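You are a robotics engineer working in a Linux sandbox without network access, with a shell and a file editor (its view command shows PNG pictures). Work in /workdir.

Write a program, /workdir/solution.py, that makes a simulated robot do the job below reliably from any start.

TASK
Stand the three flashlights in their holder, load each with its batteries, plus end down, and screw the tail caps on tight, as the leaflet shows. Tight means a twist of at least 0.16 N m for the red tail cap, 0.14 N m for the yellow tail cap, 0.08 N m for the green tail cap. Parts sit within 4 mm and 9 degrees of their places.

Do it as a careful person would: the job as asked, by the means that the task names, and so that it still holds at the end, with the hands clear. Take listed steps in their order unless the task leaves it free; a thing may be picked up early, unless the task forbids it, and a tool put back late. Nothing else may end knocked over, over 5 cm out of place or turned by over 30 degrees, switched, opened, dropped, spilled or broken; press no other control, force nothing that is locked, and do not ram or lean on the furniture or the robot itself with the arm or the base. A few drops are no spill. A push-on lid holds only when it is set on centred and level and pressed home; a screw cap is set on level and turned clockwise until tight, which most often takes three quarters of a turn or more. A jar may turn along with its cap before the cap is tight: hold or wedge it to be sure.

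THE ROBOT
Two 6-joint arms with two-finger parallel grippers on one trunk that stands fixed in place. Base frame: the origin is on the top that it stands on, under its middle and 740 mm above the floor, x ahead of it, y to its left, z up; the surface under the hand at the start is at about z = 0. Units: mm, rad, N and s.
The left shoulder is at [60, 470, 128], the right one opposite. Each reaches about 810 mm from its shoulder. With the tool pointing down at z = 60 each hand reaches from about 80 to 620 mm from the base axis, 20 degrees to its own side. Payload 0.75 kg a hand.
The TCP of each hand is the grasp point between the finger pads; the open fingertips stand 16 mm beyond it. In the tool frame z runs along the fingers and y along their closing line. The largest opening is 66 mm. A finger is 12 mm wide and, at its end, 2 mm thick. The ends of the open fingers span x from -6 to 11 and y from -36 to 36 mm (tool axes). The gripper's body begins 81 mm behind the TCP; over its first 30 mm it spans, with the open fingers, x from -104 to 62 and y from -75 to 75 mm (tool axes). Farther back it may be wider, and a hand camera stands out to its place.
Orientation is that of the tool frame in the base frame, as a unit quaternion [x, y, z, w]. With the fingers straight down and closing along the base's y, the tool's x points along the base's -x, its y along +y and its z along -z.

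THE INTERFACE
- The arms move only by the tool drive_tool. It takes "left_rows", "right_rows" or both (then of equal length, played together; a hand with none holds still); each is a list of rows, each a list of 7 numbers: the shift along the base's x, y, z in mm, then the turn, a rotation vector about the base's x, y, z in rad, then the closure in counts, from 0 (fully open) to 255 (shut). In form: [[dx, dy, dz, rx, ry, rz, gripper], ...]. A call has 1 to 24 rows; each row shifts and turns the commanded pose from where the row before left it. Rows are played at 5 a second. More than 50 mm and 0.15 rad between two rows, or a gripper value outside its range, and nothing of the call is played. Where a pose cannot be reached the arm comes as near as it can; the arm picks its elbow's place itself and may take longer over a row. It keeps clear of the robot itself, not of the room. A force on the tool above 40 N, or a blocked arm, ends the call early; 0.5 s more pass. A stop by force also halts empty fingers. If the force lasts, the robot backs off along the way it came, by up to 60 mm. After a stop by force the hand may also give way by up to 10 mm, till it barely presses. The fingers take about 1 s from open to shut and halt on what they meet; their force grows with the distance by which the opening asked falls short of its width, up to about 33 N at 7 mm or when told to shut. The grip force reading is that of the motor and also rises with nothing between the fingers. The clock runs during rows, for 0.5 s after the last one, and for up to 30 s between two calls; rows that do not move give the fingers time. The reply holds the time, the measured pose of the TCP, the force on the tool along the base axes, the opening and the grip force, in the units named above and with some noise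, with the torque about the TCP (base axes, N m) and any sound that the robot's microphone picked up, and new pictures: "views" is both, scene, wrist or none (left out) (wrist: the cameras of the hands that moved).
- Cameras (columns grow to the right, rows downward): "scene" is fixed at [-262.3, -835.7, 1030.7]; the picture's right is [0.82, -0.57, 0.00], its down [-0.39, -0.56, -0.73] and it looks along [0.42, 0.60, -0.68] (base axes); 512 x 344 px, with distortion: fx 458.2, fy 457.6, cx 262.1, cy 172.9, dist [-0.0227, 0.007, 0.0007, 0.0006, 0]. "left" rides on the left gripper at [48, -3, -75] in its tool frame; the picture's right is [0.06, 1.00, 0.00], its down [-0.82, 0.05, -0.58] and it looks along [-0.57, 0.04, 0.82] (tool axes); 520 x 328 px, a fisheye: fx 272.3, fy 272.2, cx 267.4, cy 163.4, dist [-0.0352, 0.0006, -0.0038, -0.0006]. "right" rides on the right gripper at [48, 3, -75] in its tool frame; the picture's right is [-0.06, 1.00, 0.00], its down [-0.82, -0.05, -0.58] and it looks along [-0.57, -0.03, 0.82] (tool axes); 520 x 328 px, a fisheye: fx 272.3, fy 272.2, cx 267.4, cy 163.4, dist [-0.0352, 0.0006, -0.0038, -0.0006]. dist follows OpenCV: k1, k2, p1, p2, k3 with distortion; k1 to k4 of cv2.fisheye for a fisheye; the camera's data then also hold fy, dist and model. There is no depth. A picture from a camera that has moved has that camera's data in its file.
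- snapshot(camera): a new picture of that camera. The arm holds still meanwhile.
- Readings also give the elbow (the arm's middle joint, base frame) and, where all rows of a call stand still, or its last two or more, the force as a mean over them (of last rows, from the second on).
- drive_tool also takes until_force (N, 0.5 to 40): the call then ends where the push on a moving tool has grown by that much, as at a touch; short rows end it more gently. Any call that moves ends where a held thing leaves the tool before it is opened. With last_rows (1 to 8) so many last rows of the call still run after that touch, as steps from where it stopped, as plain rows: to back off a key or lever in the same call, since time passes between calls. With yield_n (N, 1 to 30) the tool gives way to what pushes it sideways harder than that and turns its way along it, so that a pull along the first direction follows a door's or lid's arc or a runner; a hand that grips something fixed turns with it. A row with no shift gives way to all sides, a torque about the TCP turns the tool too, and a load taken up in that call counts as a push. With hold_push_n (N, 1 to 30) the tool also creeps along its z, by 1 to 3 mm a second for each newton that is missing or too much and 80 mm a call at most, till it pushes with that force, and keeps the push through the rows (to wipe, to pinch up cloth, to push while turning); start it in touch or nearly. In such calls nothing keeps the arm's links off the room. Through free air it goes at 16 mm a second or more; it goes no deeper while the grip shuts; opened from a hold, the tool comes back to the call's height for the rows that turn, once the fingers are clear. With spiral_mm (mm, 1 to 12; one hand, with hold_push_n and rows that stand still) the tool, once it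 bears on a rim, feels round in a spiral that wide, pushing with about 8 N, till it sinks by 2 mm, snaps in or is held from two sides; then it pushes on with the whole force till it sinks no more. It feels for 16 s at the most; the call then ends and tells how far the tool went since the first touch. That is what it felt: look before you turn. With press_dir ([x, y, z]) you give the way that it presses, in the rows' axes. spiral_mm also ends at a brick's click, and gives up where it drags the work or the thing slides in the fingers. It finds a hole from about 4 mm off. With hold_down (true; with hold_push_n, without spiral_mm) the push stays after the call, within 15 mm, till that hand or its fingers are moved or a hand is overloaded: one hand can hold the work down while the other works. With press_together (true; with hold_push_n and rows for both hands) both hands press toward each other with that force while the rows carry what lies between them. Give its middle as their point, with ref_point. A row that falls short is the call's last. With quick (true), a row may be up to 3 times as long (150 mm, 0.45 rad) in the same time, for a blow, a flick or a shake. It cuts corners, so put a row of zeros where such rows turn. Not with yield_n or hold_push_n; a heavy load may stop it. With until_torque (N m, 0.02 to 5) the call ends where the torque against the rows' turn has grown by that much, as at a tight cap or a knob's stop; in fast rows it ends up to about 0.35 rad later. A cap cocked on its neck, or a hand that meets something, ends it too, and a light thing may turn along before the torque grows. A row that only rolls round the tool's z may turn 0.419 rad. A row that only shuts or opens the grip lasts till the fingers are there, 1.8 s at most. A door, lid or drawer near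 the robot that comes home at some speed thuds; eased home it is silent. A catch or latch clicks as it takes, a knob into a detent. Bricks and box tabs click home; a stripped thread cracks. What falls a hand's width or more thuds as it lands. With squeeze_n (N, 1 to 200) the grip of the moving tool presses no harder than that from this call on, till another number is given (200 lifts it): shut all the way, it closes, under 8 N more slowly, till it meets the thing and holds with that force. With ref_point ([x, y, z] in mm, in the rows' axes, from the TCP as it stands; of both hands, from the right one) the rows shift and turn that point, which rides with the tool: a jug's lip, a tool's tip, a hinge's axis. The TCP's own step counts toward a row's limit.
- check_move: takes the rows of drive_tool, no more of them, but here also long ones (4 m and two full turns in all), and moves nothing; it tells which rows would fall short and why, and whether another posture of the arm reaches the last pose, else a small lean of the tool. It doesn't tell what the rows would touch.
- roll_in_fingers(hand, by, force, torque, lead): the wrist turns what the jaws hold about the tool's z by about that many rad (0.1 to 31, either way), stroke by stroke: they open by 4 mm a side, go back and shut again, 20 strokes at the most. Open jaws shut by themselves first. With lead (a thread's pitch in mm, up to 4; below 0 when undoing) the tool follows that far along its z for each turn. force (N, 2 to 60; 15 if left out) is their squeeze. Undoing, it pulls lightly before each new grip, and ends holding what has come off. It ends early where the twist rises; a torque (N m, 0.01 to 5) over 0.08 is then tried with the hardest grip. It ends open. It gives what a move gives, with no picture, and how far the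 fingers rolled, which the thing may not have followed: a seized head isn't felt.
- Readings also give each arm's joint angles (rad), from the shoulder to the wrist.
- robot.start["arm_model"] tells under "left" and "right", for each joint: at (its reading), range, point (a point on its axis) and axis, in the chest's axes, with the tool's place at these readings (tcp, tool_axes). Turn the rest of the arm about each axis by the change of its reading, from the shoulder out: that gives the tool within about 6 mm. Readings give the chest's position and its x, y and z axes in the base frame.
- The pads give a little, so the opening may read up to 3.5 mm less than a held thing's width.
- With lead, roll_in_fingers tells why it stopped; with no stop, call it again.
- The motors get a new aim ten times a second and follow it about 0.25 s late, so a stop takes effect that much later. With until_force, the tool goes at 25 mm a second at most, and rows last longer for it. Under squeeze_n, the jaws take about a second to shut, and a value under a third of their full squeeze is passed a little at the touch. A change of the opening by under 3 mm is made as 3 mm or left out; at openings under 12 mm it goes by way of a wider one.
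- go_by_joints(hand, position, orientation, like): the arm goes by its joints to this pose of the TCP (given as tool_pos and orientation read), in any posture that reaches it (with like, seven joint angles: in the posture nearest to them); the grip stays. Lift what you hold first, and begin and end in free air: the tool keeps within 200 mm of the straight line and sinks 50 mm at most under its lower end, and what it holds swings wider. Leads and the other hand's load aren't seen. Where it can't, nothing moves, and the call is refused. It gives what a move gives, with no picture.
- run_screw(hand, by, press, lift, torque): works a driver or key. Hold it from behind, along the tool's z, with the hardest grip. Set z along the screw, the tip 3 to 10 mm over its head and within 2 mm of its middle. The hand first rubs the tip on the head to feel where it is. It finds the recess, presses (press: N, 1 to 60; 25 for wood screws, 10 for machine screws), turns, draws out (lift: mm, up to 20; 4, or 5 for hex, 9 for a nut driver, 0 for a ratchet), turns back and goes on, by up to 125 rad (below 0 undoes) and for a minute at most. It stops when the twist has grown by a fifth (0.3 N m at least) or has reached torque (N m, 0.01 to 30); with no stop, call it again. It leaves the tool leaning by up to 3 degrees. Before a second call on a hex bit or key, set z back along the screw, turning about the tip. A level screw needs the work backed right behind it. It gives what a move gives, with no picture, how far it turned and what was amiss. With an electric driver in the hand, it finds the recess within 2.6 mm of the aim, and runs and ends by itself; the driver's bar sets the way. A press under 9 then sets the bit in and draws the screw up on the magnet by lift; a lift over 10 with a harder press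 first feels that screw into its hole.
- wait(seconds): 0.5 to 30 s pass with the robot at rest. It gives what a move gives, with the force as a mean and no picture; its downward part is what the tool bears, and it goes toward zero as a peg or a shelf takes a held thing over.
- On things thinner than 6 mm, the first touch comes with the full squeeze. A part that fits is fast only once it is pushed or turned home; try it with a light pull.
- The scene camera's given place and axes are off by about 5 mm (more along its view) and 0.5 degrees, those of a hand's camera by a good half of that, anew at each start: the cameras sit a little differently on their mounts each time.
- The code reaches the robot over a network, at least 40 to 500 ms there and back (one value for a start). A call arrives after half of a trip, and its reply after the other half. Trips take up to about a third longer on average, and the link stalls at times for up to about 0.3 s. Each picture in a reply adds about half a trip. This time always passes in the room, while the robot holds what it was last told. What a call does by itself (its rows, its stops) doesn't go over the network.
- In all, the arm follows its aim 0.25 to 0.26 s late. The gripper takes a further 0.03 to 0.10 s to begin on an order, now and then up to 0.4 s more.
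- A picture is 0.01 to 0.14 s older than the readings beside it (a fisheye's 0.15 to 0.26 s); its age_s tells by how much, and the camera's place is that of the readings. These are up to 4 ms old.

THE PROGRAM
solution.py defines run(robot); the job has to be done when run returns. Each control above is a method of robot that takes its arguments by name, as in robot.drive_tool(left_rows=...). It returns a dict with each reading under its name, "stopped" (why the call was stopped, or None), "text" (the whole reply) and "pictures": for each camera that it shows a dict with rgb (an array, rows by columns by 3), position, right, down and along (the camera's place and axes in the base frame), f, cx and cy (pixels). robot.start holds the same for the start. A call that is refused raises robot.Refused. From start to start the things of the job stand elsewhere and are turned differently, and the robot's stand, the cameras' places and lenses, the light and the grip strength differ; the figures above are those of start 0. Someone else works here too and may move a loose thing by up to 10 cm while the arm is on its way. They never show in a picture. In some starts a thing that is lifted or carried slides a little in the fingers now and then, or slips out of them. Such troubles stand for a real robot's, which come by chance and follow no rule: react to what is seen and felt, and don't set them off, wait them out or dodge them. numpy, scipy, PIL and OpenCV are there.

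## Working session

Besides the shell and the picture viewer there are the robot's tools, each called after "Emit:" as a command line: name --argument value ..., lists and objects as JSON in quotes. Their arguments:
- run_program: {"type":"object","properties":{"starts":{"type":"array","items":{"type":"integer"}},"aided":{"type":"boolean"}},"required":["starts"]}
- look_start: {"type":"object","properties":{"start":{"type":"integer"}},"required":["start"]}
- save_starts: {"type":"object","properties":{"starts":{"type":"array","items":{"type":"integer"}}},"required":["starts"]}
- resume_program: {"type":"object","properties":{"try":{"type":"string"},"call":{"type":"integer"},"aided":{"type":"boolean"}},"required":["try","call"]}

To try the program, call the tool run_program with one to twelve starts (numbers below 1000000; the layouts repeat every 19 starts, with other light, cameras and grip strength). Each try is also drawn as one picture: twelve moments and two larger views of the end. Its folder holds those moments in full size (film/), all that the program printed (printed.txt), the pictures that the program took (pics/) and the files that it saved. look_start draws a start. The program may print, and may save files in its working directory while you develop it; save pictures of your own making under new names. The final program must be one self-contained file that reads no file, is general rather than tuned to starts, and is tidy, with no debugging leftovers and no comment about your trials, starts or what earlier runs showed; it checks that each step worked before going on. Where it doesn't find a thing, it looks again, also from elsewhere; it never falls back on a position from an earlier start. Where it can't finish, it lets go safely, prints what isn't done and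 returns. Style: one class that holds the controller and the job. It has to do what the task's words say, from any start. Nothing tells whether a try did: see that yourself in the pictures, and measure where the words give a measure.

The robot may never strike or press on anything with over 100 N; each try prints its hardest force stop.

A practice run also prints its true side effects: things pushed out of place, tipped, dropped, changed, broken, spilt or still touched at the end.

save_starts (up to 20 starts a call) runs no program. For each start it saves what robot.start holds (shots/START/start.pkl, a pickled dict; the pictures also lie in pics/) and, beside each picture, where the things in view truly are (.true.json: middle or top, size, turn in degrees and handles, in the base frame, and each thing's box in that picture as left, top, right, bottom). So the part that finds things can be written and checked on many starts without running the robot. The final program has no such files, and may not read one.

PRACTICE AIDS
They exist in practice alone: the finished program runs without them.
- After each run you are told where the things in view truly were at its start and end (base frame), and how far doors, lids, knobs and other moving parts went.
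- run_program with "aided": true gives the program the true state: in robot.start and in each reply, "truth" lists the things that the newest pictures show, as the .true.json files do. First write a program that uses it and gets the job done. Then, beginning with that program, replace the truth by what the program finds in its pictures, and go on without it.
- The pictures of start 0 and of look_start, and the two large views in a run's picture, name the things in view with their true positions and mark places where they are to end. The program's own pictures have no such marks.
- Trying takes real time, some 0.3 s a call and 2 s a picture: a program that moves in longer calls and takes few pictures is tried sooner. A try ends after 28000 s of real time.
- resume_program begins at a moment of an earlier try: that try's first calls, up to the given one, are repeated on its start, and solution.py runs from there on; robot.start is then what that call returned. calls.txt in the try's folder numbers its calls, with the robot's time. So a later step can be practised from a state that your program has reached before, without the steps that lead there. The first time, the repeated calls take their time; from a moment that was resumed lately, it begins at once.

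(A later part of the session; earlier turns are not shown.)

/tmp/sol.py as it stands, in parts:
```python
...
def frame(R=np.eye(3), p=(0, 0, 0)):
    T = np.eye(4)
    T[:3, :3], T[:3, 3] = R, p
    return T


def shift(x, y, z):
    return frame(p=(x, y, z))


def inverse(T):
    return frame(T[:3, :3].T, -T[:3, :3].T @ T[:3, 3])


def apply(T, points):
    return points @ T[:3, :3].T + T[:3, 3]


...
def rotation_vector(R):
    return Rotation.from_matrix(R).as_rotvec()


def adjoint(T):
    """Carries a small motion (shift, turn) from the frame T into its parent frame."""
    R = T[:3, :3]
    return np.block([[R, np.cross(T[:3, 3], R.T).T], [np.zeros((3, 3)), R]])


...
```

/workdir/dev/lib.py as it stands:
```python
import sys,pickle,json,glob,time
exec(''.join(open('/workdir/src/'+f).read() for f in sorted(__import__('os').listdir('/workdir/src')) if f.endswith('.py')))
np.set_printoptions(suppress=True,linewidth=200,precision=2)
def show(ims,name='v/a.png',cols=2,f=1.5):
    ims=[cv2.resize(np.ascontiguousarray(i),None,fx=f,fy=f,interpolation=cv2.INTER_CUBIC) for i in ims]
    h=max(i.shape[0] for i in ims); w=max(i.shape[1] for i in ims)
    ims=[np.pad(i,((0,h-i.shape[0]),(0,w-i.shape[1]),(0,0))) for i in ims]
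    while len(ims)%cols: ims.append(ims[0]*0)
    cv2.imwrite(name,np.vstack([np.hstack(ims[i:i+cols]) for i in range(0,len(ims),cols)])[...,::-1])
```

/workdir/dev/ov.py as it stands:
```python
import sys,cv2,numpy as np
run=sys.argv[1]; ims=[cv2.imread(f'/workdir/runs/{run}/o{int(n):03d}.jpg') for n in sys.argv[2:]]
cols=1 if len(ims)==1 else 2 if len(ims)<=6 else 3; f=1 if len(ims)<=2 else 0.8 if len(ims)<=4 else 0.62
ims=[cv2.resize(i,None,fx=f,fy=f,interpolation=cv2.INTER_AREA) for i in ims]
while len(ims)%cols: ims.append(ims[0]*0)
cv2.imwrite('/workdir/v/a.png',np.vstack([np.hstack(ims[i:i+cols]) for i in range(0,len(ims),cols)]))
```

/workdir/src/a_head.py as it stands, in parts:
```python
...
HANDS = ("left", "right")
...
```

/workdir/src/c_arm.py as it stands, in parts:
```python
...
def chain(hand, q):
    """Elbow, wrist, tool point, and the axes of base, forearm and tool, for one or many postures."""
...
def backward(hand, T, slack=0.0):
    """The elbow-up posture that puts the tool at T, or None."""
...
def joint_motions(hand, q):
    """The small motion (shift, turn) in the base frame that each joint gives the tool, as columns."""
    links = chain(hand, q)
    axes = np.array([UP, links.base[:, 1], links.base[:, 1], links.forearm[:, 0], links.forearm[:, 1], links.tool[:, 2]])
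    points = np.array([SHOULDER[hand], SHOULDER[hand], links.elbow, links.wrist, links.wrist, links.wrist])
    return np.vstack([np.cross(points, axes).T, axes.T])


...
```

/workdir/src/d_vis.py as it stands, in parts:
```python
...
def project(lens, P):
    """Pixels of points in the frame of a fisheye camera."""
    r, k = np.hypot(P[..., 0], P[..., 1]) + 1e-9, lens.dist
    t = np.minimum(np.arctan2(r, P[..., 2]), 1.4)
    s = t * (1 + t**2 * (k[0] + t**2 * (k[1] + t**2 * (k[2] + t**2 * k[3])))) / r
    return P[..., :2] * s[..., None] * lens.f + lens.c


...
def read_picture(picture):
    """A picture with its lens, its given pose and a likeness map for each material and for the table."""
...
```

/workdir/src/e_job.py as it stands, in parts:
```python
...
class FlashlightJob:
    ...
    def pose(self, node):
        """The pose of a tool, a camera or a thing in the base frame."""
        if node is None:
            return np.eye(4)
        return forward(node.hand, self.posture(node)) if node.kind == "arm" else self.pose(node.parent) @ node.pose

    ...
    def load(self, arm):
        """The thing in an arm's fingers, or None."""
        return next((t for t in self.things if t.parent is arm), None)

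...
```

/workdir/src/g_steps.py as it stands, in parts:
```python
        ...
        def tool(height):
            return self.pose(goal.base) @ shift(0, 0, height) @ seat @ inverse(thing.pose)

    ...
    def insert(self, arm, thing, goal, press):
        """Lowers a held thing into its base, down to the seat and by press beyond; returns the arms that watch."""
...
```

```bash
cd /workdir && cat > dev/m7.py <<'E'
from lib import *
for run in sys.argv[1:]:
    L=pickle.load(open(f'/workdir/runs/{run}/log.pkl','rb'))
    for hand in HANDS:
        rd=lambda r:frame(Rotation.from_quat(r[hand+'_orientation']).as_matrix(),r[hand+'_tool_pos'])
        cmd=rd(L[0][2]); D=[]; A=[]
        nom=Rotation.from_quat([0,1,0,0]).as_matrix(); 
        for i,(n,k,r) in enumerate(L):
            if n!='drive_tool' or hand+'_rows' not in k: continue
            if r['stopped']: break
            for row in k[hand+'_rows']: cmd=frame(Rotation.from_rotvec(row[3:6]).as_matrix()@cmd[:3,:3],cmd[:3,3]+row[:3])
            T=rd(r); q=backward(hand,T,1)
            if T[2,2]>-0.9: continue
            D.append(rotation_vector(T[:3,:3].T@cmd[:3,:3])); l=chain(hand,q); A.append(np.hstack([np.eye(3),T[:3,:3].T@l.base[:,1:2]]))
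        x=np.linalg.lstsq(np.vstack(A),np.concatenate(D),rcond=None)[0]
        print(run,hand,len(D),'start dev',1000*rotation_vector(nom.T@rd(L[0][2])[:3,:3]),'fit',1000*x,'res',1000*(np.concatenate(D)-np.vstack(A)@x).reshape(-1,3).std(0),L[0][2][hand+'_tool_pos'],L[0][2][hand+'_joint angles'])
E
python dev/m7.py 021_start7 021_start2 021_start14 021_start3 021_start0 021_start11
```

```text
021_start7 left 125 start dev [-10.   6.   0.] fit [-18.14  17.94   2.61 -22.82] res [ 9.7  12.11  6.11] [374.4, 186.7, 213.8] [0.735, 0.229, 0.0, 1.321, 0.0, 1.606, 0.733]
021_start7 right 214 start dev [8. 8. 0.] fit [ 21.36   7.81  -3.83 -21.1 ] res [ 8.39 12.46  5.87] [277.9, -82.3, 252.7] [1.058, 0.328, 0.0, 1.042, 0.002, 1.784, 1.058]
021_start2 left 253 start dev [-8.  8.  0.] fit [ -9.54  18.78  -4.04 -22.47] res [ 5.92 13.31  4.79] [373.0, 190.3, 212.7] [0.73, 0.216, 0.0, 1.34, 0.0, 1.599, 0.73]
021_start2 right 138 start dev [ 8.  8. -2.] fit [ 17.86  13.46   2.31 -19.67] res [ 7.35 14.44  4.58] [342.1, -92.7, 234.4] [0.929, 0.428, 0.0, 0.948, 0.0, 1.777, 0.925]
021_start14 left 270 start dev [-12.   6.   0.] fit [-15.88   9.22  -7.51 -21.57] res [ 5.19 12.24  5.28] [332.5, 122.8, 212.3] [0.906, 0.297, 0.0, 1.227, 0.0, 1.634, 0.904]
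021_start14 right 184 start dev [12.  6.  0.] fit [ 18.57  18.49   3.03 -22.55] res [ 9.64 11.59  5.25] [324.4, -143.8, 212.6] [0.892, 0.216, 0.0, 1.34, -0.003, 1.597, 0.89]
021_start3 left 43 start dev [-12.   6.   0.] fit [-17.4   19.13  -0.89 -23.06] res [10.21  9.74  3.39] [349.7, 56.4, 212.1] [0.96, 0.586, 0.0, 0.759, 0.0, 1.81, 0.958]
021_start3 right 132 start dev [ 8.  8. -2.] fit [ 18.09  16.07   3.61 -25.26] res [ 9.69 14.22  8.56] [292.2, -200.3, 272.7] [0.86, 0.005, 0.0, 1.415, 0.0, 1.731, 0.857]
021_start0 left 137 start dev [-10.   8.   2.] fit [-34.66  12.75  23.81 -11.38] res [18.33  6.4  14.65] [333.3, 118.8, 211.7] [0.909, 0.311, 0.0, 1.208, 0.0, 1.639, 0.908]
021_start0 right 35 start dev [-2. 10. -2.] fit [ -0.11  17.35  -1.72 -15.99] res [ 5.94 14.31  3.54] [395.7, -470.5, 207.1] [-0.002, -0.068, 0.0, 1.721, 0.002, 1.499, -0.005]
021_start11 left 19 start dev [-8.  8.  0.] fit [-13.81  18.13  -0.85 -15.9 ] res [4.66 6.53 3.91] [301.0, 186.7, 264.6] [0.866, 0.059, 0.0, 1.377, 0.0, 1.717, 0.864]
021_start11 right 192 start dev [10.  8. -2.] fit [ 21.17  19.85   1.07 -22.17] res [ 7.57 13.32  4.89] [343.6, -85.5, 212.2] [0.935, 0.445, 0.0, 0.997, 0.0, 1.714, 0.932]
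```

```bash
cd /workdir && cat > dev/m8.py <<'E'
from lib import *
np.set_printoptions(suppress=True,linewidth=200,precision=3)
def feats(hand,q):
    l=chain(hand,q); M=joint_motions(hand,q); P=[l.elbow,l.wrist,l.tcp,l.tcp+100*l.tool[:,0]]
    G=np.array([(adjoint(shift(*-p))@M)[2] for p in P])/1000   # dz/dq
    G[0,2:]=0; G[3]-=G[2]
    return G, adjoint(shift(*-l.tcp))@M
rows=[];ids=0
for run in sys.argv[1:]:
    L=pickle.load(open(f'/workdir/runs/{run}/log.pkl','rb'))
    for hand in HANDS:
        rd=lambda r:frame(Rotation.from_quat(r[hand+'_orientation']).as_matrix(),r[hand+'_tool_pos'])
        cmd=rd(L[0][2]); mine=[]
        for i,(n,k,r) in enumerate(L):
            if n!='drive_tool' or hand+'_rows' not in k: continue
            if r['stopped']: break
            for row in k[hand+'_rows']: cmd=frame(Rotation.from_rotvec(row[3:6]).as_matrix()@cmd[:3,:3],cmd[:3,3]+row[:3])
            if np.abs(k[hand+'_rows'][-1][:6]).max()>0 or k[hand+'_rows'][-1][6]==255: continue
            T=rd(r); q=backward(hand,T,1); qc=backward(hand,cmd,1)
            if q is None or qc is None or q[2]<0.7 or q[4]<0.5 or q[2]>2.5: continue
            G,J=feats(hand,q); W=np.concatenate([np.array(r[hand+'_contact_force'])/1000,r[hand+'_moment']]); tau=-J.T@W
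            O=np.linalg.solve(J,np.block([[np.eye(3),np.zeros((3,3))],[np.zeros((3,3)),T[:3,:3]]]))
            mine.append((qc-q,G,tau,O,ids))
        if len(mine)>25: rows+=mine; ids+=1; print(run,hand,len(mine))
A=[];b=[]
for lag,G,tau,O,n in rows:
    X=np.zeros((6,30+6*ids))
    for j in range(6): X[j,5*j:5*j+4]=G[:,j]; X[j,5*j+4]=tau[j]
    X[:,30+6*n:36+6*n]=O; A.append(X); b.append(lag)
A=np.array(A); b=np.array(b); w=np.ones(b.shape)
for it in range(6):
    x=np.linalg.lstsq((A*w[...,None]).reshape(-1,A.shape[2]),(b*w).ravel(),rcond=1e-7)[0]; res=b-A@x; s=1.5*np.median(np.abs(res),0); w=1/s/np.sqrt(1+(res/s/2)**2)/1000
print('res mrad',1000*s,1000*res.std(0)); print(x[:30].reshape(6,5)*1000); print(x[30:].reshape(-1,6)*[1,1,1,1e3,1e3,1e3])
print('tau sd',np.array([r[2] for r in rows]).std(0))
E
python dev/m8.py 021_start7 021_start2 021_start14 021_start3 021_start0 021_start11 019_start9
```

```text
021_start7 left 88
021_start7 right 165
021_start2 left 215
021_start2 right 78
021_start14 left 241
021_start14 right 109
021_start3 left 40
021_start3 right 100
021_start0 left 122
021_start11 right 123
019_start9 left 142
019_start9 right 93
res mrad [ 3.228 14.96   6.515  3.62   6.804  6.07 ] [ 10.655  17.904  30.711   9.076  24.761 161.904]
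[[  0.      0.     -0.      0.      1.658]
 [-52.648  19.416  25.479   2.879   2.587]
 [ -0.      4.708  16.815   1.469   3.425]
 [  0.     -0.     51.48   -1.082  -0.526]
 [  0.      0.     22.783   2.964  -1.036]
 [ -0.      0.     -0.     -5.302  41.096]]
[[  0.461   0.415  -8.142 -16.772  16.288   0.673]
 [  1.53   -1.344  -9.705  22.277   8.647  -3.386]
 [ -1.129  -1.022  -6.682  -9.574  19.838  -4.394]
 [  0.922   0.668 -11.791  18.017  17.11    1.702]
 [  2.258   0.885 -10.807 -16.524   9.981  -6.541]
 [  0.991  -0.483  -9.263  17.658  16.435   2.061]
 [ -0.073  -0.555 -10.851 -19.373  14.216  -0.077]
 [  0.695   1.427  -6.773  17.292  15.279   0.805]
 [ -3.384  -9.827  17.018 -61.246  11.104  40.418]
 [  1.655   0.936 -11.171  23.933  21.787   0.508]
 [ -0.557   1.863  -8.502 -15.732  10.484   4.733]
 [  1.454   1.631  -8.391  12.109  38.344  42.767]]
tau sd [0.352 0.807 1.796 0.183 1.149 0.027]
```

```bash
cd /workdir && sed -n '32,47p;77,96p' runs/021_start0/notes.txt | cut -d'#' -f1 | cut -c1-200; python dev/calls.py 021_start0 right 116 127 | cut -c1-200; python dev/ov.py 021_start0 $(sed -n '33,36p' runs/021_start0/notes.txt | awk '{print $1}')
```

```text
PICK red flashlight right 252
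 25 c114 r in tool [ 15.5 1. 280.9] op 66.0 err [0.3 3.4 0.4] tilt 0 rl0.80/6 <  
 26 c117 r in tool [ 1.2 1.4 199.4] op 66.0 err [0.3 3.5 0.4] tilt 0 rl0.68/1 < g3.1,-0.7 t1.4,-2.7  
 27 c119 r in tool [ 5.3 0.3 155.8] op 66.0 err [0.3 3.7 0.4] tilt 0 rl0.58/2 rl+0.59/0 < g1.4,1.3  
 28 c123 r in tool [ 3. -0.1 146. ] op 42.0 err [-3.3 2.1 23.8] tilt 2 rl0.25/8 rl+0.17/10 < g0.9,0.4 g5.9,-7.9  
MISHAP the red flashlight is not seen where it was expected
  STOP 126 drive_tool stopped in row 5 (right hand): the held thing left the tool; the commanded pose is now the measured one | []
MISHAP the right arm was stopped in row 5 (right hand): the held thing left the tool; the commanded pose is now the measured one
FORGET red flashlight
PICK red flashlight right 307
 29 c141 r in tool [ 9.9 2. 268.6] op 65.8 err [ 0.5 3.1 -0. ] tilt 0 rl0.71/0 < rlx rlx rlx rlx  
 30 c143 r in tool [ 4. 0.4 203.9] op 65.8 err [ 0.5 3.1 -0. ] tilt 0 rl0.71/0 < g2.0,1.9  
 31 c145 r in tool [ 2.9 -0.3 153.5] op 65.8 err [ 0.7 3.2 -0. ] tilt 0 rl0.67/1 < g0.7,-1.3  
 32 c149 r in tool [ 3.5 -0. 144.8] op 41.9 err [-0.1 3. 23.1] tilt 4 rl0.35/7 rl+0.22/4 < g0.3,-0.1 g6.0,-7.0  
MISHAP the red flashlight is not seen where it was expected
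  STOP 152 drive_tool stopped in row 5 (right hand): the held thing left the tool; the commanded pose is now the measured one | []
PICK red flashlight right 511
 45 c245 r in tool [ 11. -3.1 273.1] op 66.0 err [ 0.7 3.6 -0. ] tilt 0 rl0.80/1 < rlx rlx rlx rlx  
 46 c247 r in tool [ 4.1 1.3 202.1] op 66.0 err [ 0.7 3.5 -0. ] tilt 0 rl0.67/0 < g0.5,-0.4  
 47 c249 r in tool [ 1.6 0.4 152.9] op 66.0 err [0.7 3.4 0. ] tilt 0 rl0.68/1 < g1.5,-1.8  
 48 c253 r in tool [ 2.9 0.1 145.4] op 41.9 err [-0.8 2.8 22.4] tilt 3 rl0.23/6 rl+0.27/5 < g1.0,-0.4 g5.2,-7.8  
MISHAP the red flashlight is not seen where it was expected
LINE red flashlight
 49 c262 r tip [-4.4 4. 45.2] sd [2.7 4.4 2. ] lean [ 1.1 -0.7] err [-6.9 3.6 26.7] tilt 5 hh0.00/0 hh+0.00/0 rl0.00/0 rl+0.00/0 < rlx rlx g4.2,5.2 w1,185,0.13  
 50 c263 l tip [-3.8 4.4 45.8] sd [2.7 4.4 2. ] lean [ 1. -0.6] err [-6.2 4. 27.3] tilt 5 hh0.80/23 rl0.49/34 rl+0.55/25 <  
MISHAP the red flashlight is not seen where it was expected
LINE red flashlight
  STOP 268 drive_tool stopped in row 12 (right hand): the force on the tool passed its limit at 43 N (the readings are from after the stop); the commanded pose is now the measured one | []
MISHAP the right arm was stopped in row 12 (right hand): the force on the tool passed its limit at 43 N (the readings are from after the stop); the commanded pose is now the measured one
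LINE red flashlight
 51 c274 r in tool [ 3. 0.1 145.2] op 38.2 err [ 2.4 38.5 -0.1] tilt 23 rl0.13/1 rl+0.14/1 < rlx g2.0,-18.7 rlx rlx rlx g5.5,-32.9  
MISHAP the red flashlight is not seen where it was expected
LINE red flashlight
 52 c278 r in tool [ 3. 0.1 145.2] op 38.2 err [ 2.8 38.2 2.1] tilt 19 rl0.16/3 rl+0.19/1 < rlx rlx  
MISHAP the red flashlight is not seen where it was expected
MISHAP no way was found to handle the yellow flashlight
116 drive 5 [ 189.7 -406.9  200. ] q [ 568. -724. 2272.  -83. 1606.  363.] lag [-14.  16.  -1.  10. -11. -16.] [ 2.9  1.8 -2.2] F [-4.2, -1.9, -3.5] op 66.0  
117 snap    [ 190.1 -406.8  200.1] q [ 565. -723. 2271.  -82. 1605.  359.]
118 drive 12 [ 192.3 -406.2  156.9] q [ 553. -712. 2410.  -77. 1447.  346.] lag [ -1.  19.  12.   4. -10.   0.] [-0.8  0.4 -6.3] F [0.0, 1.1, 4.1] op 66.0  
119 snap    [ 192.2 -406.2  156.8] q [ 553. -712. 2410.  -76. 1447.  346.]
120 drive 7 [ 190.5 -405.   147.5] q [ 565. -709. 2440.  -76. 1416.  357.] lag [ -3.  18.  13.   4. -13.  -2.] [-0.6  0.  -6.7] F [0.9, 0.0, 4.3] op 66.0  
121 drive 2 [ 190.3 -405.1  147.1] q [ 565. -709. 2441.  -76. 1415.  357.] lag [ -3.  19.  12.   4. -12.  -2.] [-0.4  0.1 -6.3] F [-0.4, 0.0, 11.9] op 41.9  
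122 drive 10 [ 185.3 -408.6  184.3] q [ 563. -729. 2327.  -75. 1572.  358.] lag [ -1.  -8. -25.   3.  -7.  -3.] [4.8 3.5 8.4] F [-5.2, -1.9, -27.3] op 42.0  
123 snap    [ 185.5 -408.3  184.3] q [ 562. -729. 2326.  -74. 1571.  356.]
124 drive 0 [ 185.8 -408.5  185.2] q [ 562. -731. 2325.  -75. 1572.  356.] lag [  0.  -6. -22.   3.  -6.  -1.] [4.3 3.4 7.5] F [-3.9, -1.3, -26.6] op 41.9  
125 drive 2 [ 186.1 -408.6  185.5] q [ 563. -730. 2323.  -77. 1573.  357.] lag [ -3.   7. -18.   5. -11.  -3.] [5.  3.7 4.4] F [-5.3, -4.2, -23.3] op 41.9  
126 drive 10 [ 191.2 -405.5  218.2] q [ 566. -718. 2208.  -80. 1657.  361.] lag [ -6.  21. -64.   8.  55.  -6.] [ 1.2  1.6 16. ] F [-0.7, 0.9, -0.7] op 0.0 stopped in row 5 (right hand): the held thin
127 drive 0 [ 191.2 -405.5  218.2] q [ 566. -718. 2208.  -80. 1657.  361.] lag [0. 0. 0. 0. 0. 0.] [0. 0. 0.] F [-0.6, 1.5, 1.0] op 0.0  
```

View /workdir/v/a.png

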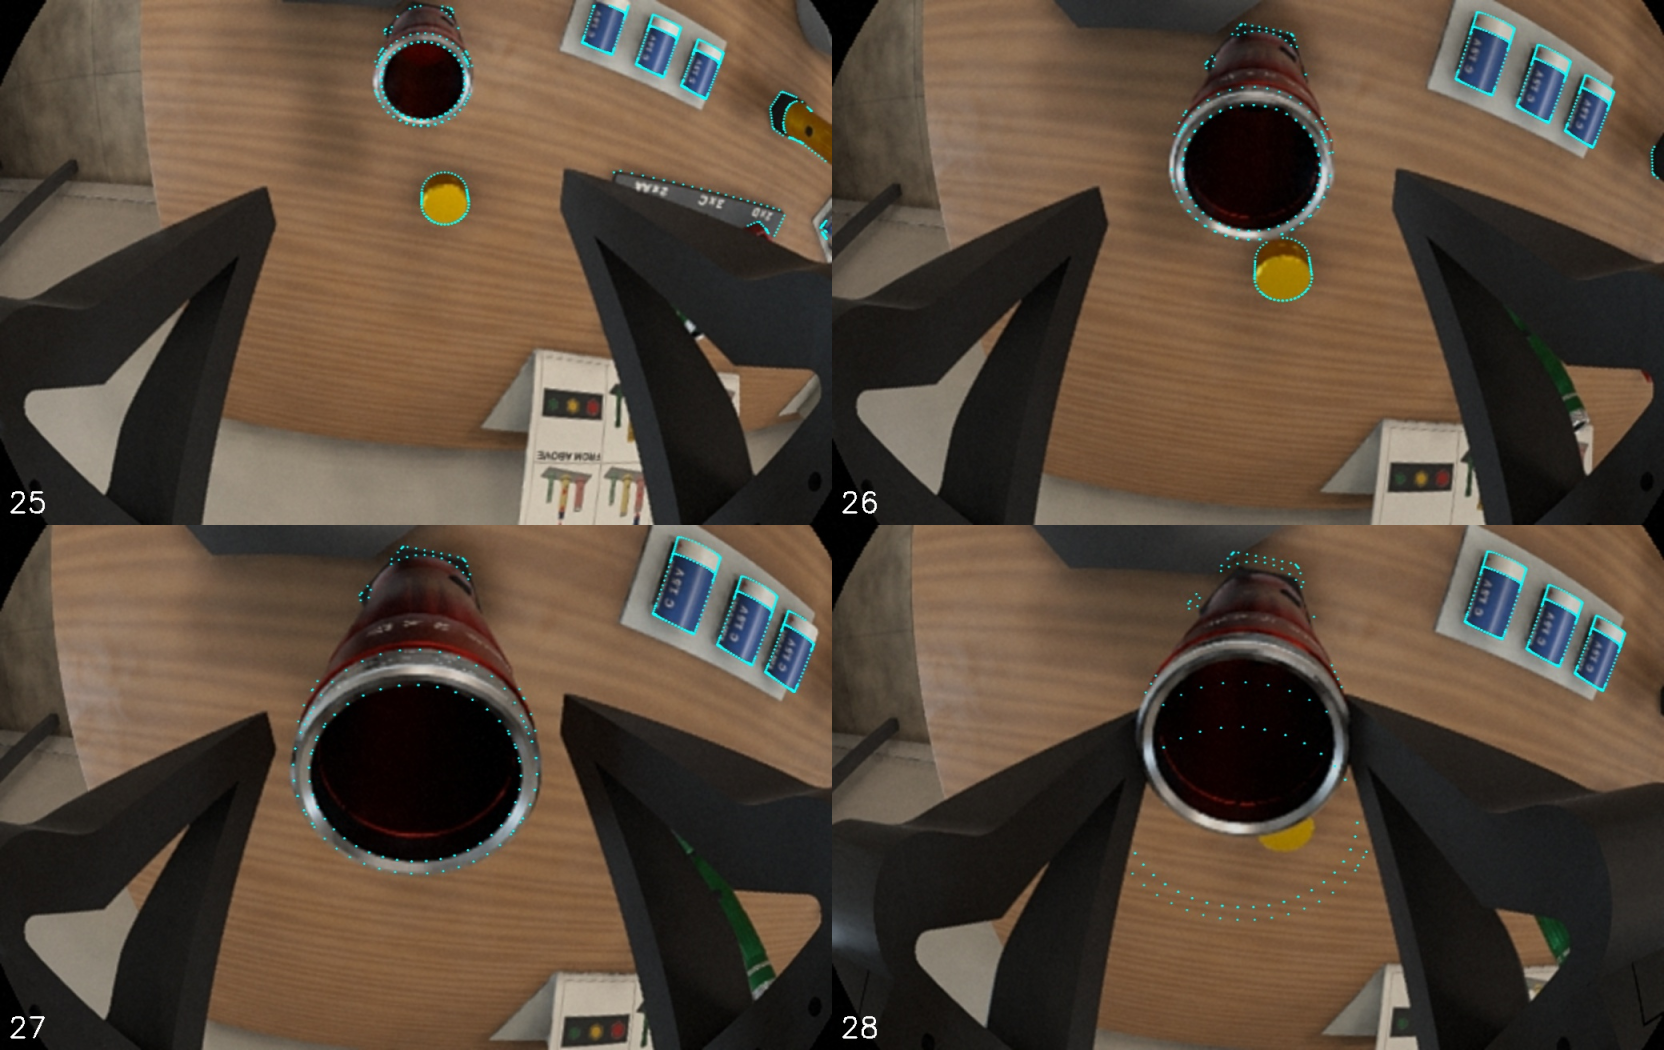

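```bash
cd /workdir && cat > /tmp/q.py <<'E'
import sys; sys.path.insert(0,'/workdir/dev')
from lib import *
L=pickle.load(open('/workdir/runs/021_start0/log.pkl','rb'))
out=[]
for i,(n,k,r) in enumerate(L[:300]):
    for cam,p in (r.get('pictures') or {}).items():
        if cam=='scene': continue
        v=read_picture(p); P=apply(inverse(v.pose),np.array([165,-400,30.])); uv=project(v.lens,P)
        if P[2]>0 and 40<uv[0]<480 and 30<uv[1]<300 and np.linalg.norm(P)<520:
            print(i,cam,v.pose[:3,3],uv,np.linalg.norm(P)); out.append((i,p['rgb'],uv))
ims=[]
for i,im,uv in out[:6]:
    x,y=np.clip(uv.astype(int)-[90,70],0,[340,188]); ims.append(im[y:y+140,x:x+180])
im=cv2.imread('/workdir/start0/pics/000_scene.png')
s=L[0][2]['pictures']['scene']['rgb']; ims=ims[:5]+[s[204:344,220:400]]
show(ims,'/workdir/v/a.png',3,3)
E
python /tmp/q.py
```

```text
21 right [265.6 -98.6 422.6] [139.85 275.25] 505.07136129461946
23 right [ 385.4 -345.7  400.1] [187.06  94.91] 434.1643237300827
29 right [ 366.7 -344.4  377.7] [448.43  96.09] 405.79494821892496
31 right [ 465.7 -401.5  392.3] [373.21 181.77] 470.83333569321513
33 right [ 167.1 -627.2  443.6] [322.27 198.52] 471.899576181204
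51 right [ 292.6 -102.1  426.8] [132.67 268.39] 512.3245162980197
66 left [ 56.  -62.9 202.7] [392.25 163.28] 394.1353828318386
68 left [ 58.  -63.8 186.3] [393.16 169.92] 385.8874576868236
75 left [ 58.1 -61.6 227. ] [384.52 140.69] 405.89551611221333
93 left [ 69.3 -31.3 281.2] [86.51 85.2 ] 456.2889654593896
96 left [ 69.1 -31.7 281.2] [87.06 84.84] 456.0078288801629
99 left [ 68.7 -32.  280.8] [87.47 84.92] 455.62959737049573
102 left [ 68.7 -32.2 280.7] [87.59 84.85] 455.4130213333826
106 left [ 68.7 -32.6 280.5] [87.69 84.8 ] 454.97988966546643
111 left [ 68.7 -32.8 280. ] [87.61 85.07] 454.543210267187
123 right [ 136.9 -408.7  257.8] [294.83  31.67] 229.6914016675417
131 right [ 388.7 -330.7  394.5] [172.09  84.93] 433.24869301591656
134 right [ 370.9 -339.7  359. ] [452.06 103.05] 392.77461730615937
136 right [ 446.9 -428.4  424.6] [354.1  196.39] 485.7811544306756
138 right [ 145.2 -615.6  450.7] [312.29 199.8 ] 473.14256836602635
143 right [ 147.2 -426.6  278.6] [301.03  30.91] 250.65187013066551
145 right [ 149.9 -424.8  229.2] [302.47  38.95] 201.3049676485903
149 right [ 147.5 -427.5  259.7] [301.19  45.38] 232.00127154823954
157 right [ 381.7 -357.5  413.2] [173.91  91.92] 442.2752310496259
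162 right [ 451.4 -404.8  373.1] [346.14 155.29] 446.9514626891829
164 right [ 159.1 -616.1  453.7] [325.89 191.91] 475.663441941884
171 right [ 150.5 -427.8  229.9] [308.67  38.83] 202.34401399596675
175 right [ 149.9 -430.1  258.5] [306.39  45.6 ] 230.96811468252494
183 right [ 388.2 -342.1  393.4] [176.01  83.99] 430.3837938398704
186 right [ 362.  -341.6  396. ] [455.09 102.18] 419.73272448071043
188 right [ 469.2 -392.3  359.3] [370.08 181.5 ] 448.36973582078434
190 right [ 167.4 -638.6  455.1] [335.9  222.64] 487.4892101370039
208 right [ 361.9 -356.6  425.6] [173.23  86.31] 444.01861447466365
213 right [ 451.6 -387.9  391.4] [363.83 171.75] 461.4064693954777
215 right [ 139.6 -626.9  460.9] [305.46 228.23] 487.6510842805541
220 right [ 160.1 -435.3  279.6] [306.73  37.28] 252.1314339783915
222 right [ 159.5 -434.5  229.5] [310.1   46.79] 202.5357993047155
226 right [ 159.4 -436.5  258.7] [305.94  53.5 ] 231.66203832307096
234 right [ 380.6 -350.5  414. ] [189.61  83.58] 443.1586736147675
239 right [ 380.3 -348.3  349.4] [444.93 104.69] 388.642946674708
241 right [ 462.3 -429.   400.5] [356.25 186.99] 475.91862749844114
```

View /workdir/v/a.png

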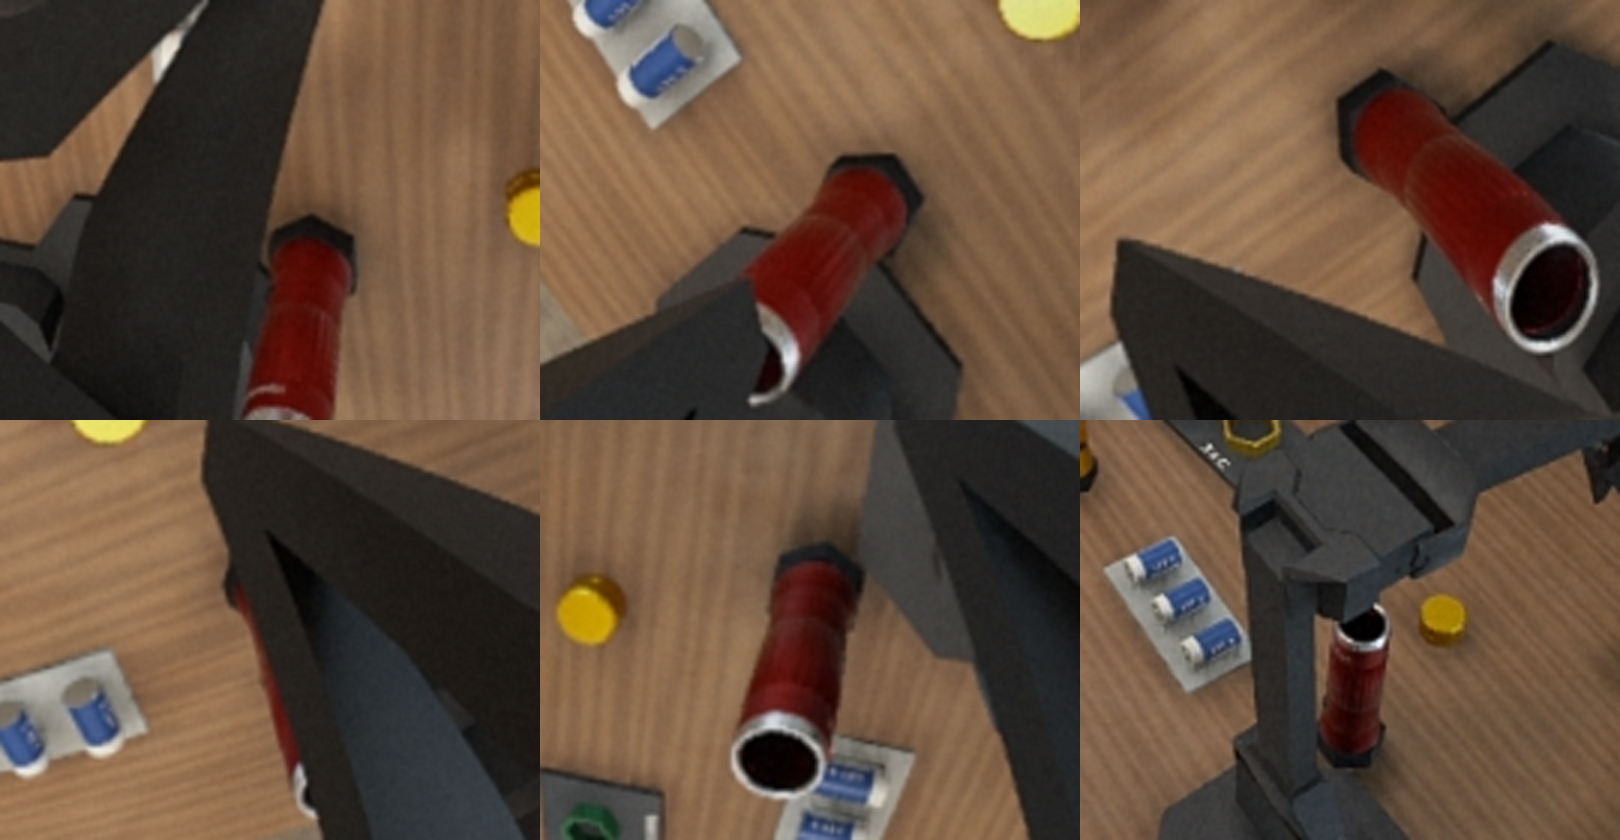

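```bash
cd /workdir && sed -n '1,8p;49,66p;74,91p' runs/021_start11/notes.txt | cut -d'#' -f1 | cut -c1-220; python dev/calls.py 021_start11 left 44 49 | cut -c1-200;  python dev/calls.py 021_start11 left 165 186 | cut -c1-200
```

```text
PICK green flashlight left 70
 1 c36 l in tool [ 2.6 1.6 249.6] op 49.0 err [ 0.9 -1.1 0.6] tilt 0 gl0.91/1 < g0.6,-3.9 g1.7,-1.8  
 2 c38 l in tool [ 5.8 0.8 181.6] op 49.0 err [ 1. -1.2 0.6] tilt 0 gl0.75/0 < g1.6,0.6  
 3 c41 l in tool [ 3.4 -0.5 133.1] op 49.0 err [ 1.1 -1.3 0.6] tilt 0 gl0.70/1 < g2.0,-0.0 t1.1,-1.1  
  STOP 47 drive_tool stopped in row 9 (left hand): the held thing left the tool; the commanded pose is now the measured one | []
MISHAP the left arm was stopped in row 9 (left hand): the held thing left the tool; the commanded pose is now the measured one
FORGET green flashlight
PICK green flashlight left 154
PICK yellow flashlight left 320
 39 c153 l in tool [ 5.6 0.2 300. ] op 61.0 err [ 1.1 -1.7 0.2] tilt 0 yl0.75/5 <  
 40 c155 l in tool [ 4.8 0.8 230.4] op 61.0 err [ 1. -1.8 0.2] tilt 0 yl0.77/1 < g0.5,0.4  
 41 c157 l in tool [ 3.2 1.5 185.6] op 61.0 err [ 1. -1.9 0.2] tilt 0 yl0.75/0 < g1.4,2.1  
 42 c161 l in tool [ 4.7 1. 173.5] op 35.3 err [ 0. -1.6 0.3] tilt 1 yl0.71/2 < g0.6,0.6 g1.2,-6.0  
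LINE yellow flashlight
 43 c166 l tip [29. 48.7 77.5] sd [0.6 0.6 1. ] lean [-3.6 -0.9] err [ 0.7 0.5 -1. ] tilt 3 hh0.90/9 yl0.53/2 yl+0.59/1 < w1,300,0.26  
 44 c167 r tip [29.1 48.4 77.9] sd [0.4 0.6 0.4] lean [-3.7 -0.8] err [ 0.8 0.4 -0.7] tilt 3 hh0.87/1 yl0.82/0 <  
MISHAP the left arm is held up
LINE yellow flashlight
 45 c178 l tip [-10.9 1.8 36.6] sd [0.9 1. 1.1] lean [1.1 6. ] err [-0. -0.6 -1.2] tilt 6 hh0.53/1 hh+0.51/0 yl0.37/51 yl+0.78/2 < g16.1,-6.4 g9.5,-5.6 g6.3,-10.3 g11.2,-16.0 rlx g11.0,-26.2 rlx w1,236,0.31  
 46 c179 r tip [-11. 2. 37.4] sd [0.8 0.4 0.4] lean [1.2 5.9] err [-0. -0.5 -0.5] tilt 6 hh0.72/1 yl0.93/1 <  
MISHAP the left arm can't reach that far
LINE yellow flashlight
 47 c186 l tip [-29.4 -0.1 69.7] sd [0.6 0.5 0.6] lean [4.8 8.2] err [-0.2 0.2 1.1] tilt 9 hh0.78/0 yl0.62/4 yl+0.64/1 < rlx rlx w1,313,0.17  
 48 c187 r tip [-29.4 -0.2 68.7] sd [0.5 0.4 0.4] lean [4.9 8.1] err [-0. -0.1 0. ] tilt 10 hh0.80/2 yl0.86/5 <  
MISHAP the left arm is held up
LINE yellow flashlight
LINE yellow flashlight
 53 c213 l tip [-19.4 -6.1 45.9] sd [1.1 3.3 1.2] lean [4.7 2.6] err [ 41.5 -40.4 -45.8] tilt 69 hh0.32/0 hh+0.32/0 yl0.26/2 yl+0.00/0 < g226.8,-111.5 g357.8,-179.8 rlx rlx w1,299,0.03  
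 54 c214 r tip [-19. -6.4 45.7] sd [1.1 3.3 1.2] lean [4.6 2.6] err [ 41.9 -40.6 -46. ] tilt 69 hh0.86/0 yl0.00/0 yl+0.00/0 <  
MISHAP the yellow flashlight is not seen where it was expected
LINE yellow flashlight
 55 c218 l tip [ 2.3 -4. 64.1] sd [1. 3.3 1.2] lean [0.1 0.5] err [ 44.4 -38.8 -44.2] tilt 66 hh0.30/0 hh+0.32/0 yl0.27/2 yl+0.24/2 < rlx rlx w1,299,0.09  
 56 c219 r tip [ 2.3 -4.1 64.1] sd [1. 3.3 1.2] lean [0.1 0.5] err [ 44.4 -38.9 -44.2] tilt 66 hh0.88/1 yl0.00/0 yl+0.00/0 <  
MISHAP the yellow flashlight is not seen where it was expected
LINE yellow flashlight
 57 c223 l in tool [ 13.5 -1.2 174.6] op 34.4 err [ 13.4 -58.3 -45.8] tilt 67 yl0.17/4 yl+0.27/3 < rlx rlx  
MISHAP the yellow flashlight is not seen where it was expected
LINE yellow flashlight
 58 c227 l in tool [ 13.5 -1.2 174.6] op 34.4 err [ 15. -58.9 -44.6] tilt 66 yl0.24/2 yl+0.16/3 < rlx rlx  
MISHAP the yellow flashlight is not seen where it was expected
LINE yellow flashlight
 59 c231 l in tool [ 13.5 -1.2 174.6] op 34.4 err [ 15.5 -58.6 -44.5] tilt 66 yl0.24/3 yl+0.19/3 < rlx rlx  
MISHAP the yellow flashlight is not seen where it was expected
CHECK lights 233
44 drive 5 [151.9 143.7 124.1] q [-1308.    -2.  1928.    22.  1221.   -22.] lag [ -8.  17. -14.  16.  -0. -17.] [ 1.4 -4.1 -1.7] F [-1.6, 5.1, -1.6] op 49.0  
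45 drive 5 [152.9 142.1 125. ] q [-1309.    -1.  1923.    26.  1220.   -24.] lag [ -9.  15. -10.  20.  -8. -16.] [ 1.8 -4.5 -2.1] F [-1.5, 6.4, -1.8] op 49.0  
46 drive 2 [153.4 141.4 125.3] q [-1310.     0.  1921.    30.  1220.   -27.] lag [ -7.  14.  -8.  16.  -7. -13.] [ 1.3 -3.8 -2.4] F [-1.9, 6.8, 0.5] op 23.6  
47 drive 10 [153.5 141.4 168.3] q [-1311.   -35.  1814.    30.  1368.   -27.] lag [ -7. -19. -12.  16.  -3. -12.] [ 1.2 -2.5 10.1] F [-0.5, 3.4, -2.2] op 0.0 stopped in row 9 (left hand): the held thi
48 drive 2 [154.8 140.4 168.5] q [-1316.   -36.  1815.    45.  1359.   -36.] lag [-2.  3. -6.  3.  3. -7.] [ 0.2 -1.2  0.8] F [0.0, 1.4, -0.5] op 0.0  
49 drive 0 [154.8 140.3 168.6] q [-1316.   -36.  1815.    45.  1360.   -36.] lag [-2.  3. -6.  3.  3. -7.] [ 0.2 -1.1  0.7] F [0.1, 1.9, -0.2] op 0.0  
165 drive 0 [332.6  67.8 263.5] q [-1011.   504.   725.    92.  1882. -2081.] lag [ -51.  237. -363.  -65.  157. -335.] [-18.3 -44.5 -18.8] F [-3.5, 2.6, -1.9] op 35.3  
166 snap    [331.7  67.3 263.7] q [-1012.   504.   725.    90.  1882. -2084.]
168 drive 16 [309.2  30.1 213.2] q [-1073.   609.   718.    45.  1845. -2406.] lag [ -49.  275. -453.  -84.  177. -348.] [-21.8 -47.1 -17.2] F [-4.5, 6.7, -4.1] op 35.3  
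169 drive 7 [310.2  26.1 213.9] q [-1071.   619.   697.    37.  1842. -2424.] lag [ -43.  269. -452.  -89.  173. -343.] [-20.5 -45.6 -15.1] F [-3.1, 4.7, -2.8] op 35.3  
170 drive 7 [311.2  24.1 209.1] q [-1069.   619.   714.    29.  1820. -2427.] lag [ -43.  215. -368.  -84.  136. -334.] [-20.9 -43.3  -8.4] F [3.9, -8.0, 2.8] op 35.3  
171 drive 7 [310.9  26.9 203.3] q [-1066.   611.   747.    27.  1808. -2415.] lag [ -45.  151. -282.  -79.   93. -336.] [-22.  -40.8   2.4] F [7.6, -15.1, 4.4] op 35.3  
172 drive 2 [308.7  32.1 203.9] q [-1070.   605.   757.    42.  1828. -2412.] lag [ -48.  226. -366.  -82.  139. -339.] [-21.7 -45.7 -14.3] F [-4.5, 8.3, -5.5] op 35.3  
173 drive 12 [303.6  41.8 217.6] q [-1071.   609.   704.    46.  1919. -2400.] lag [ -47.  194. -355.  -78.  133. -340.] [-21.8 -40.9  -1.7] F [0.4, -2.7, -2.6] op 35.3  
174 drive 0 [303.6  41.8 217.9] q [-1071.   610.   702.    46.  1920. -2400.] lag [ -47.  194. -353.  -78.  132. -340.] [-21.8 -40.9  -2. ] F [0.4, -2.7, -2.2] op 35.3  
175 drive 6 [305.5  38.6 219.1] q [-1066.   548.   803.    32.  1809. -2409.] lag [ -48.  119. -223.  -79.   58. -341.] [-23.  -41.3   4.1] F [7.1, -13.3, 3.3] op 35.3  
176 drive 0 [305.5  38.8 220.6] q [-1066.   544.   803.    33.  1808. -2411.] lag [ -48.  122. -224.  -79.   59. -338.] [-23.  -41.5   2.6] F [4.2, -7.4, 0.0] op 35.3  
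177 drive 0 [305.4  39.2 221.6] q [-1066.   541.   805.    33.  1807. -2411.] lag [ -48.  126. -226.  -80.   60. -338.] [-22.9 -41.9   1.6] F [4.1, -6.4, -1.0] op 35.3  
178 snap    [304.4  38.5 221.9] q [-1067.   541.   805.    31.  1806. -2413.]
180 drive 2 [304.8  40.2 230.1] q [-1065.   525.   803.    30.  1806. -2418.] lag [ -50.  126. -232.  -75.   65. -335.] [-23.2 -41.6   3.5] F [6.3, -11.5, 2.6] op 35.3  
181 drive 0 [304.8  40.3 230.4] q [-1064.   523.   806.    29.  1803. -2417.] lag [ -51.  129. -236.  -73.   68. -335.] [-23.2 -41.7   3.2] F [5.8, -9.8, 1.8] op 35.3  
182 drive 18 [280.9  50.6 261.8] q [-1076.   349.   984.   -24.  1689. -1343.] lag [ -74.  150. -241.  -14.  108. -341.] [-23.3 -40.1  -0.6] F [6.2, -11.6, 4.5] op 35.3  
183 drive 17 [299.4  39.  251. ] q [-1032.   362.  1011.   -79.  1583.  -298.] lag [-106.  171. -232.   69.   87. -363.] [-20.6 -46.8 -15.1] F [-5.7, 9.6, -7.0] op 35.3  
184 drive 0 [300.   38.3 251.5] q [-1030.   364.  1006.   -82.  1583.  -296.] lag [-107.  169. -228.   72.   87. -364.] [-21.2 -46.1 -15.6] F [-4.3, 6.7, -5.3] op 35.3  
185 drive 0 [300.3  38.  251.5] q [-1031.   364.  1006.   -81.  1582.  -296.] lag [-107.  169. -227.   71.   89. -364.] [-21.5 -45.8 -15.6] F [-2.4, 4.9, -3.8] op 35.3  
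186 snap    [300.7  38.  251.4] q [-1030.   367.  1001.   -81.  1585.  -296.]
```

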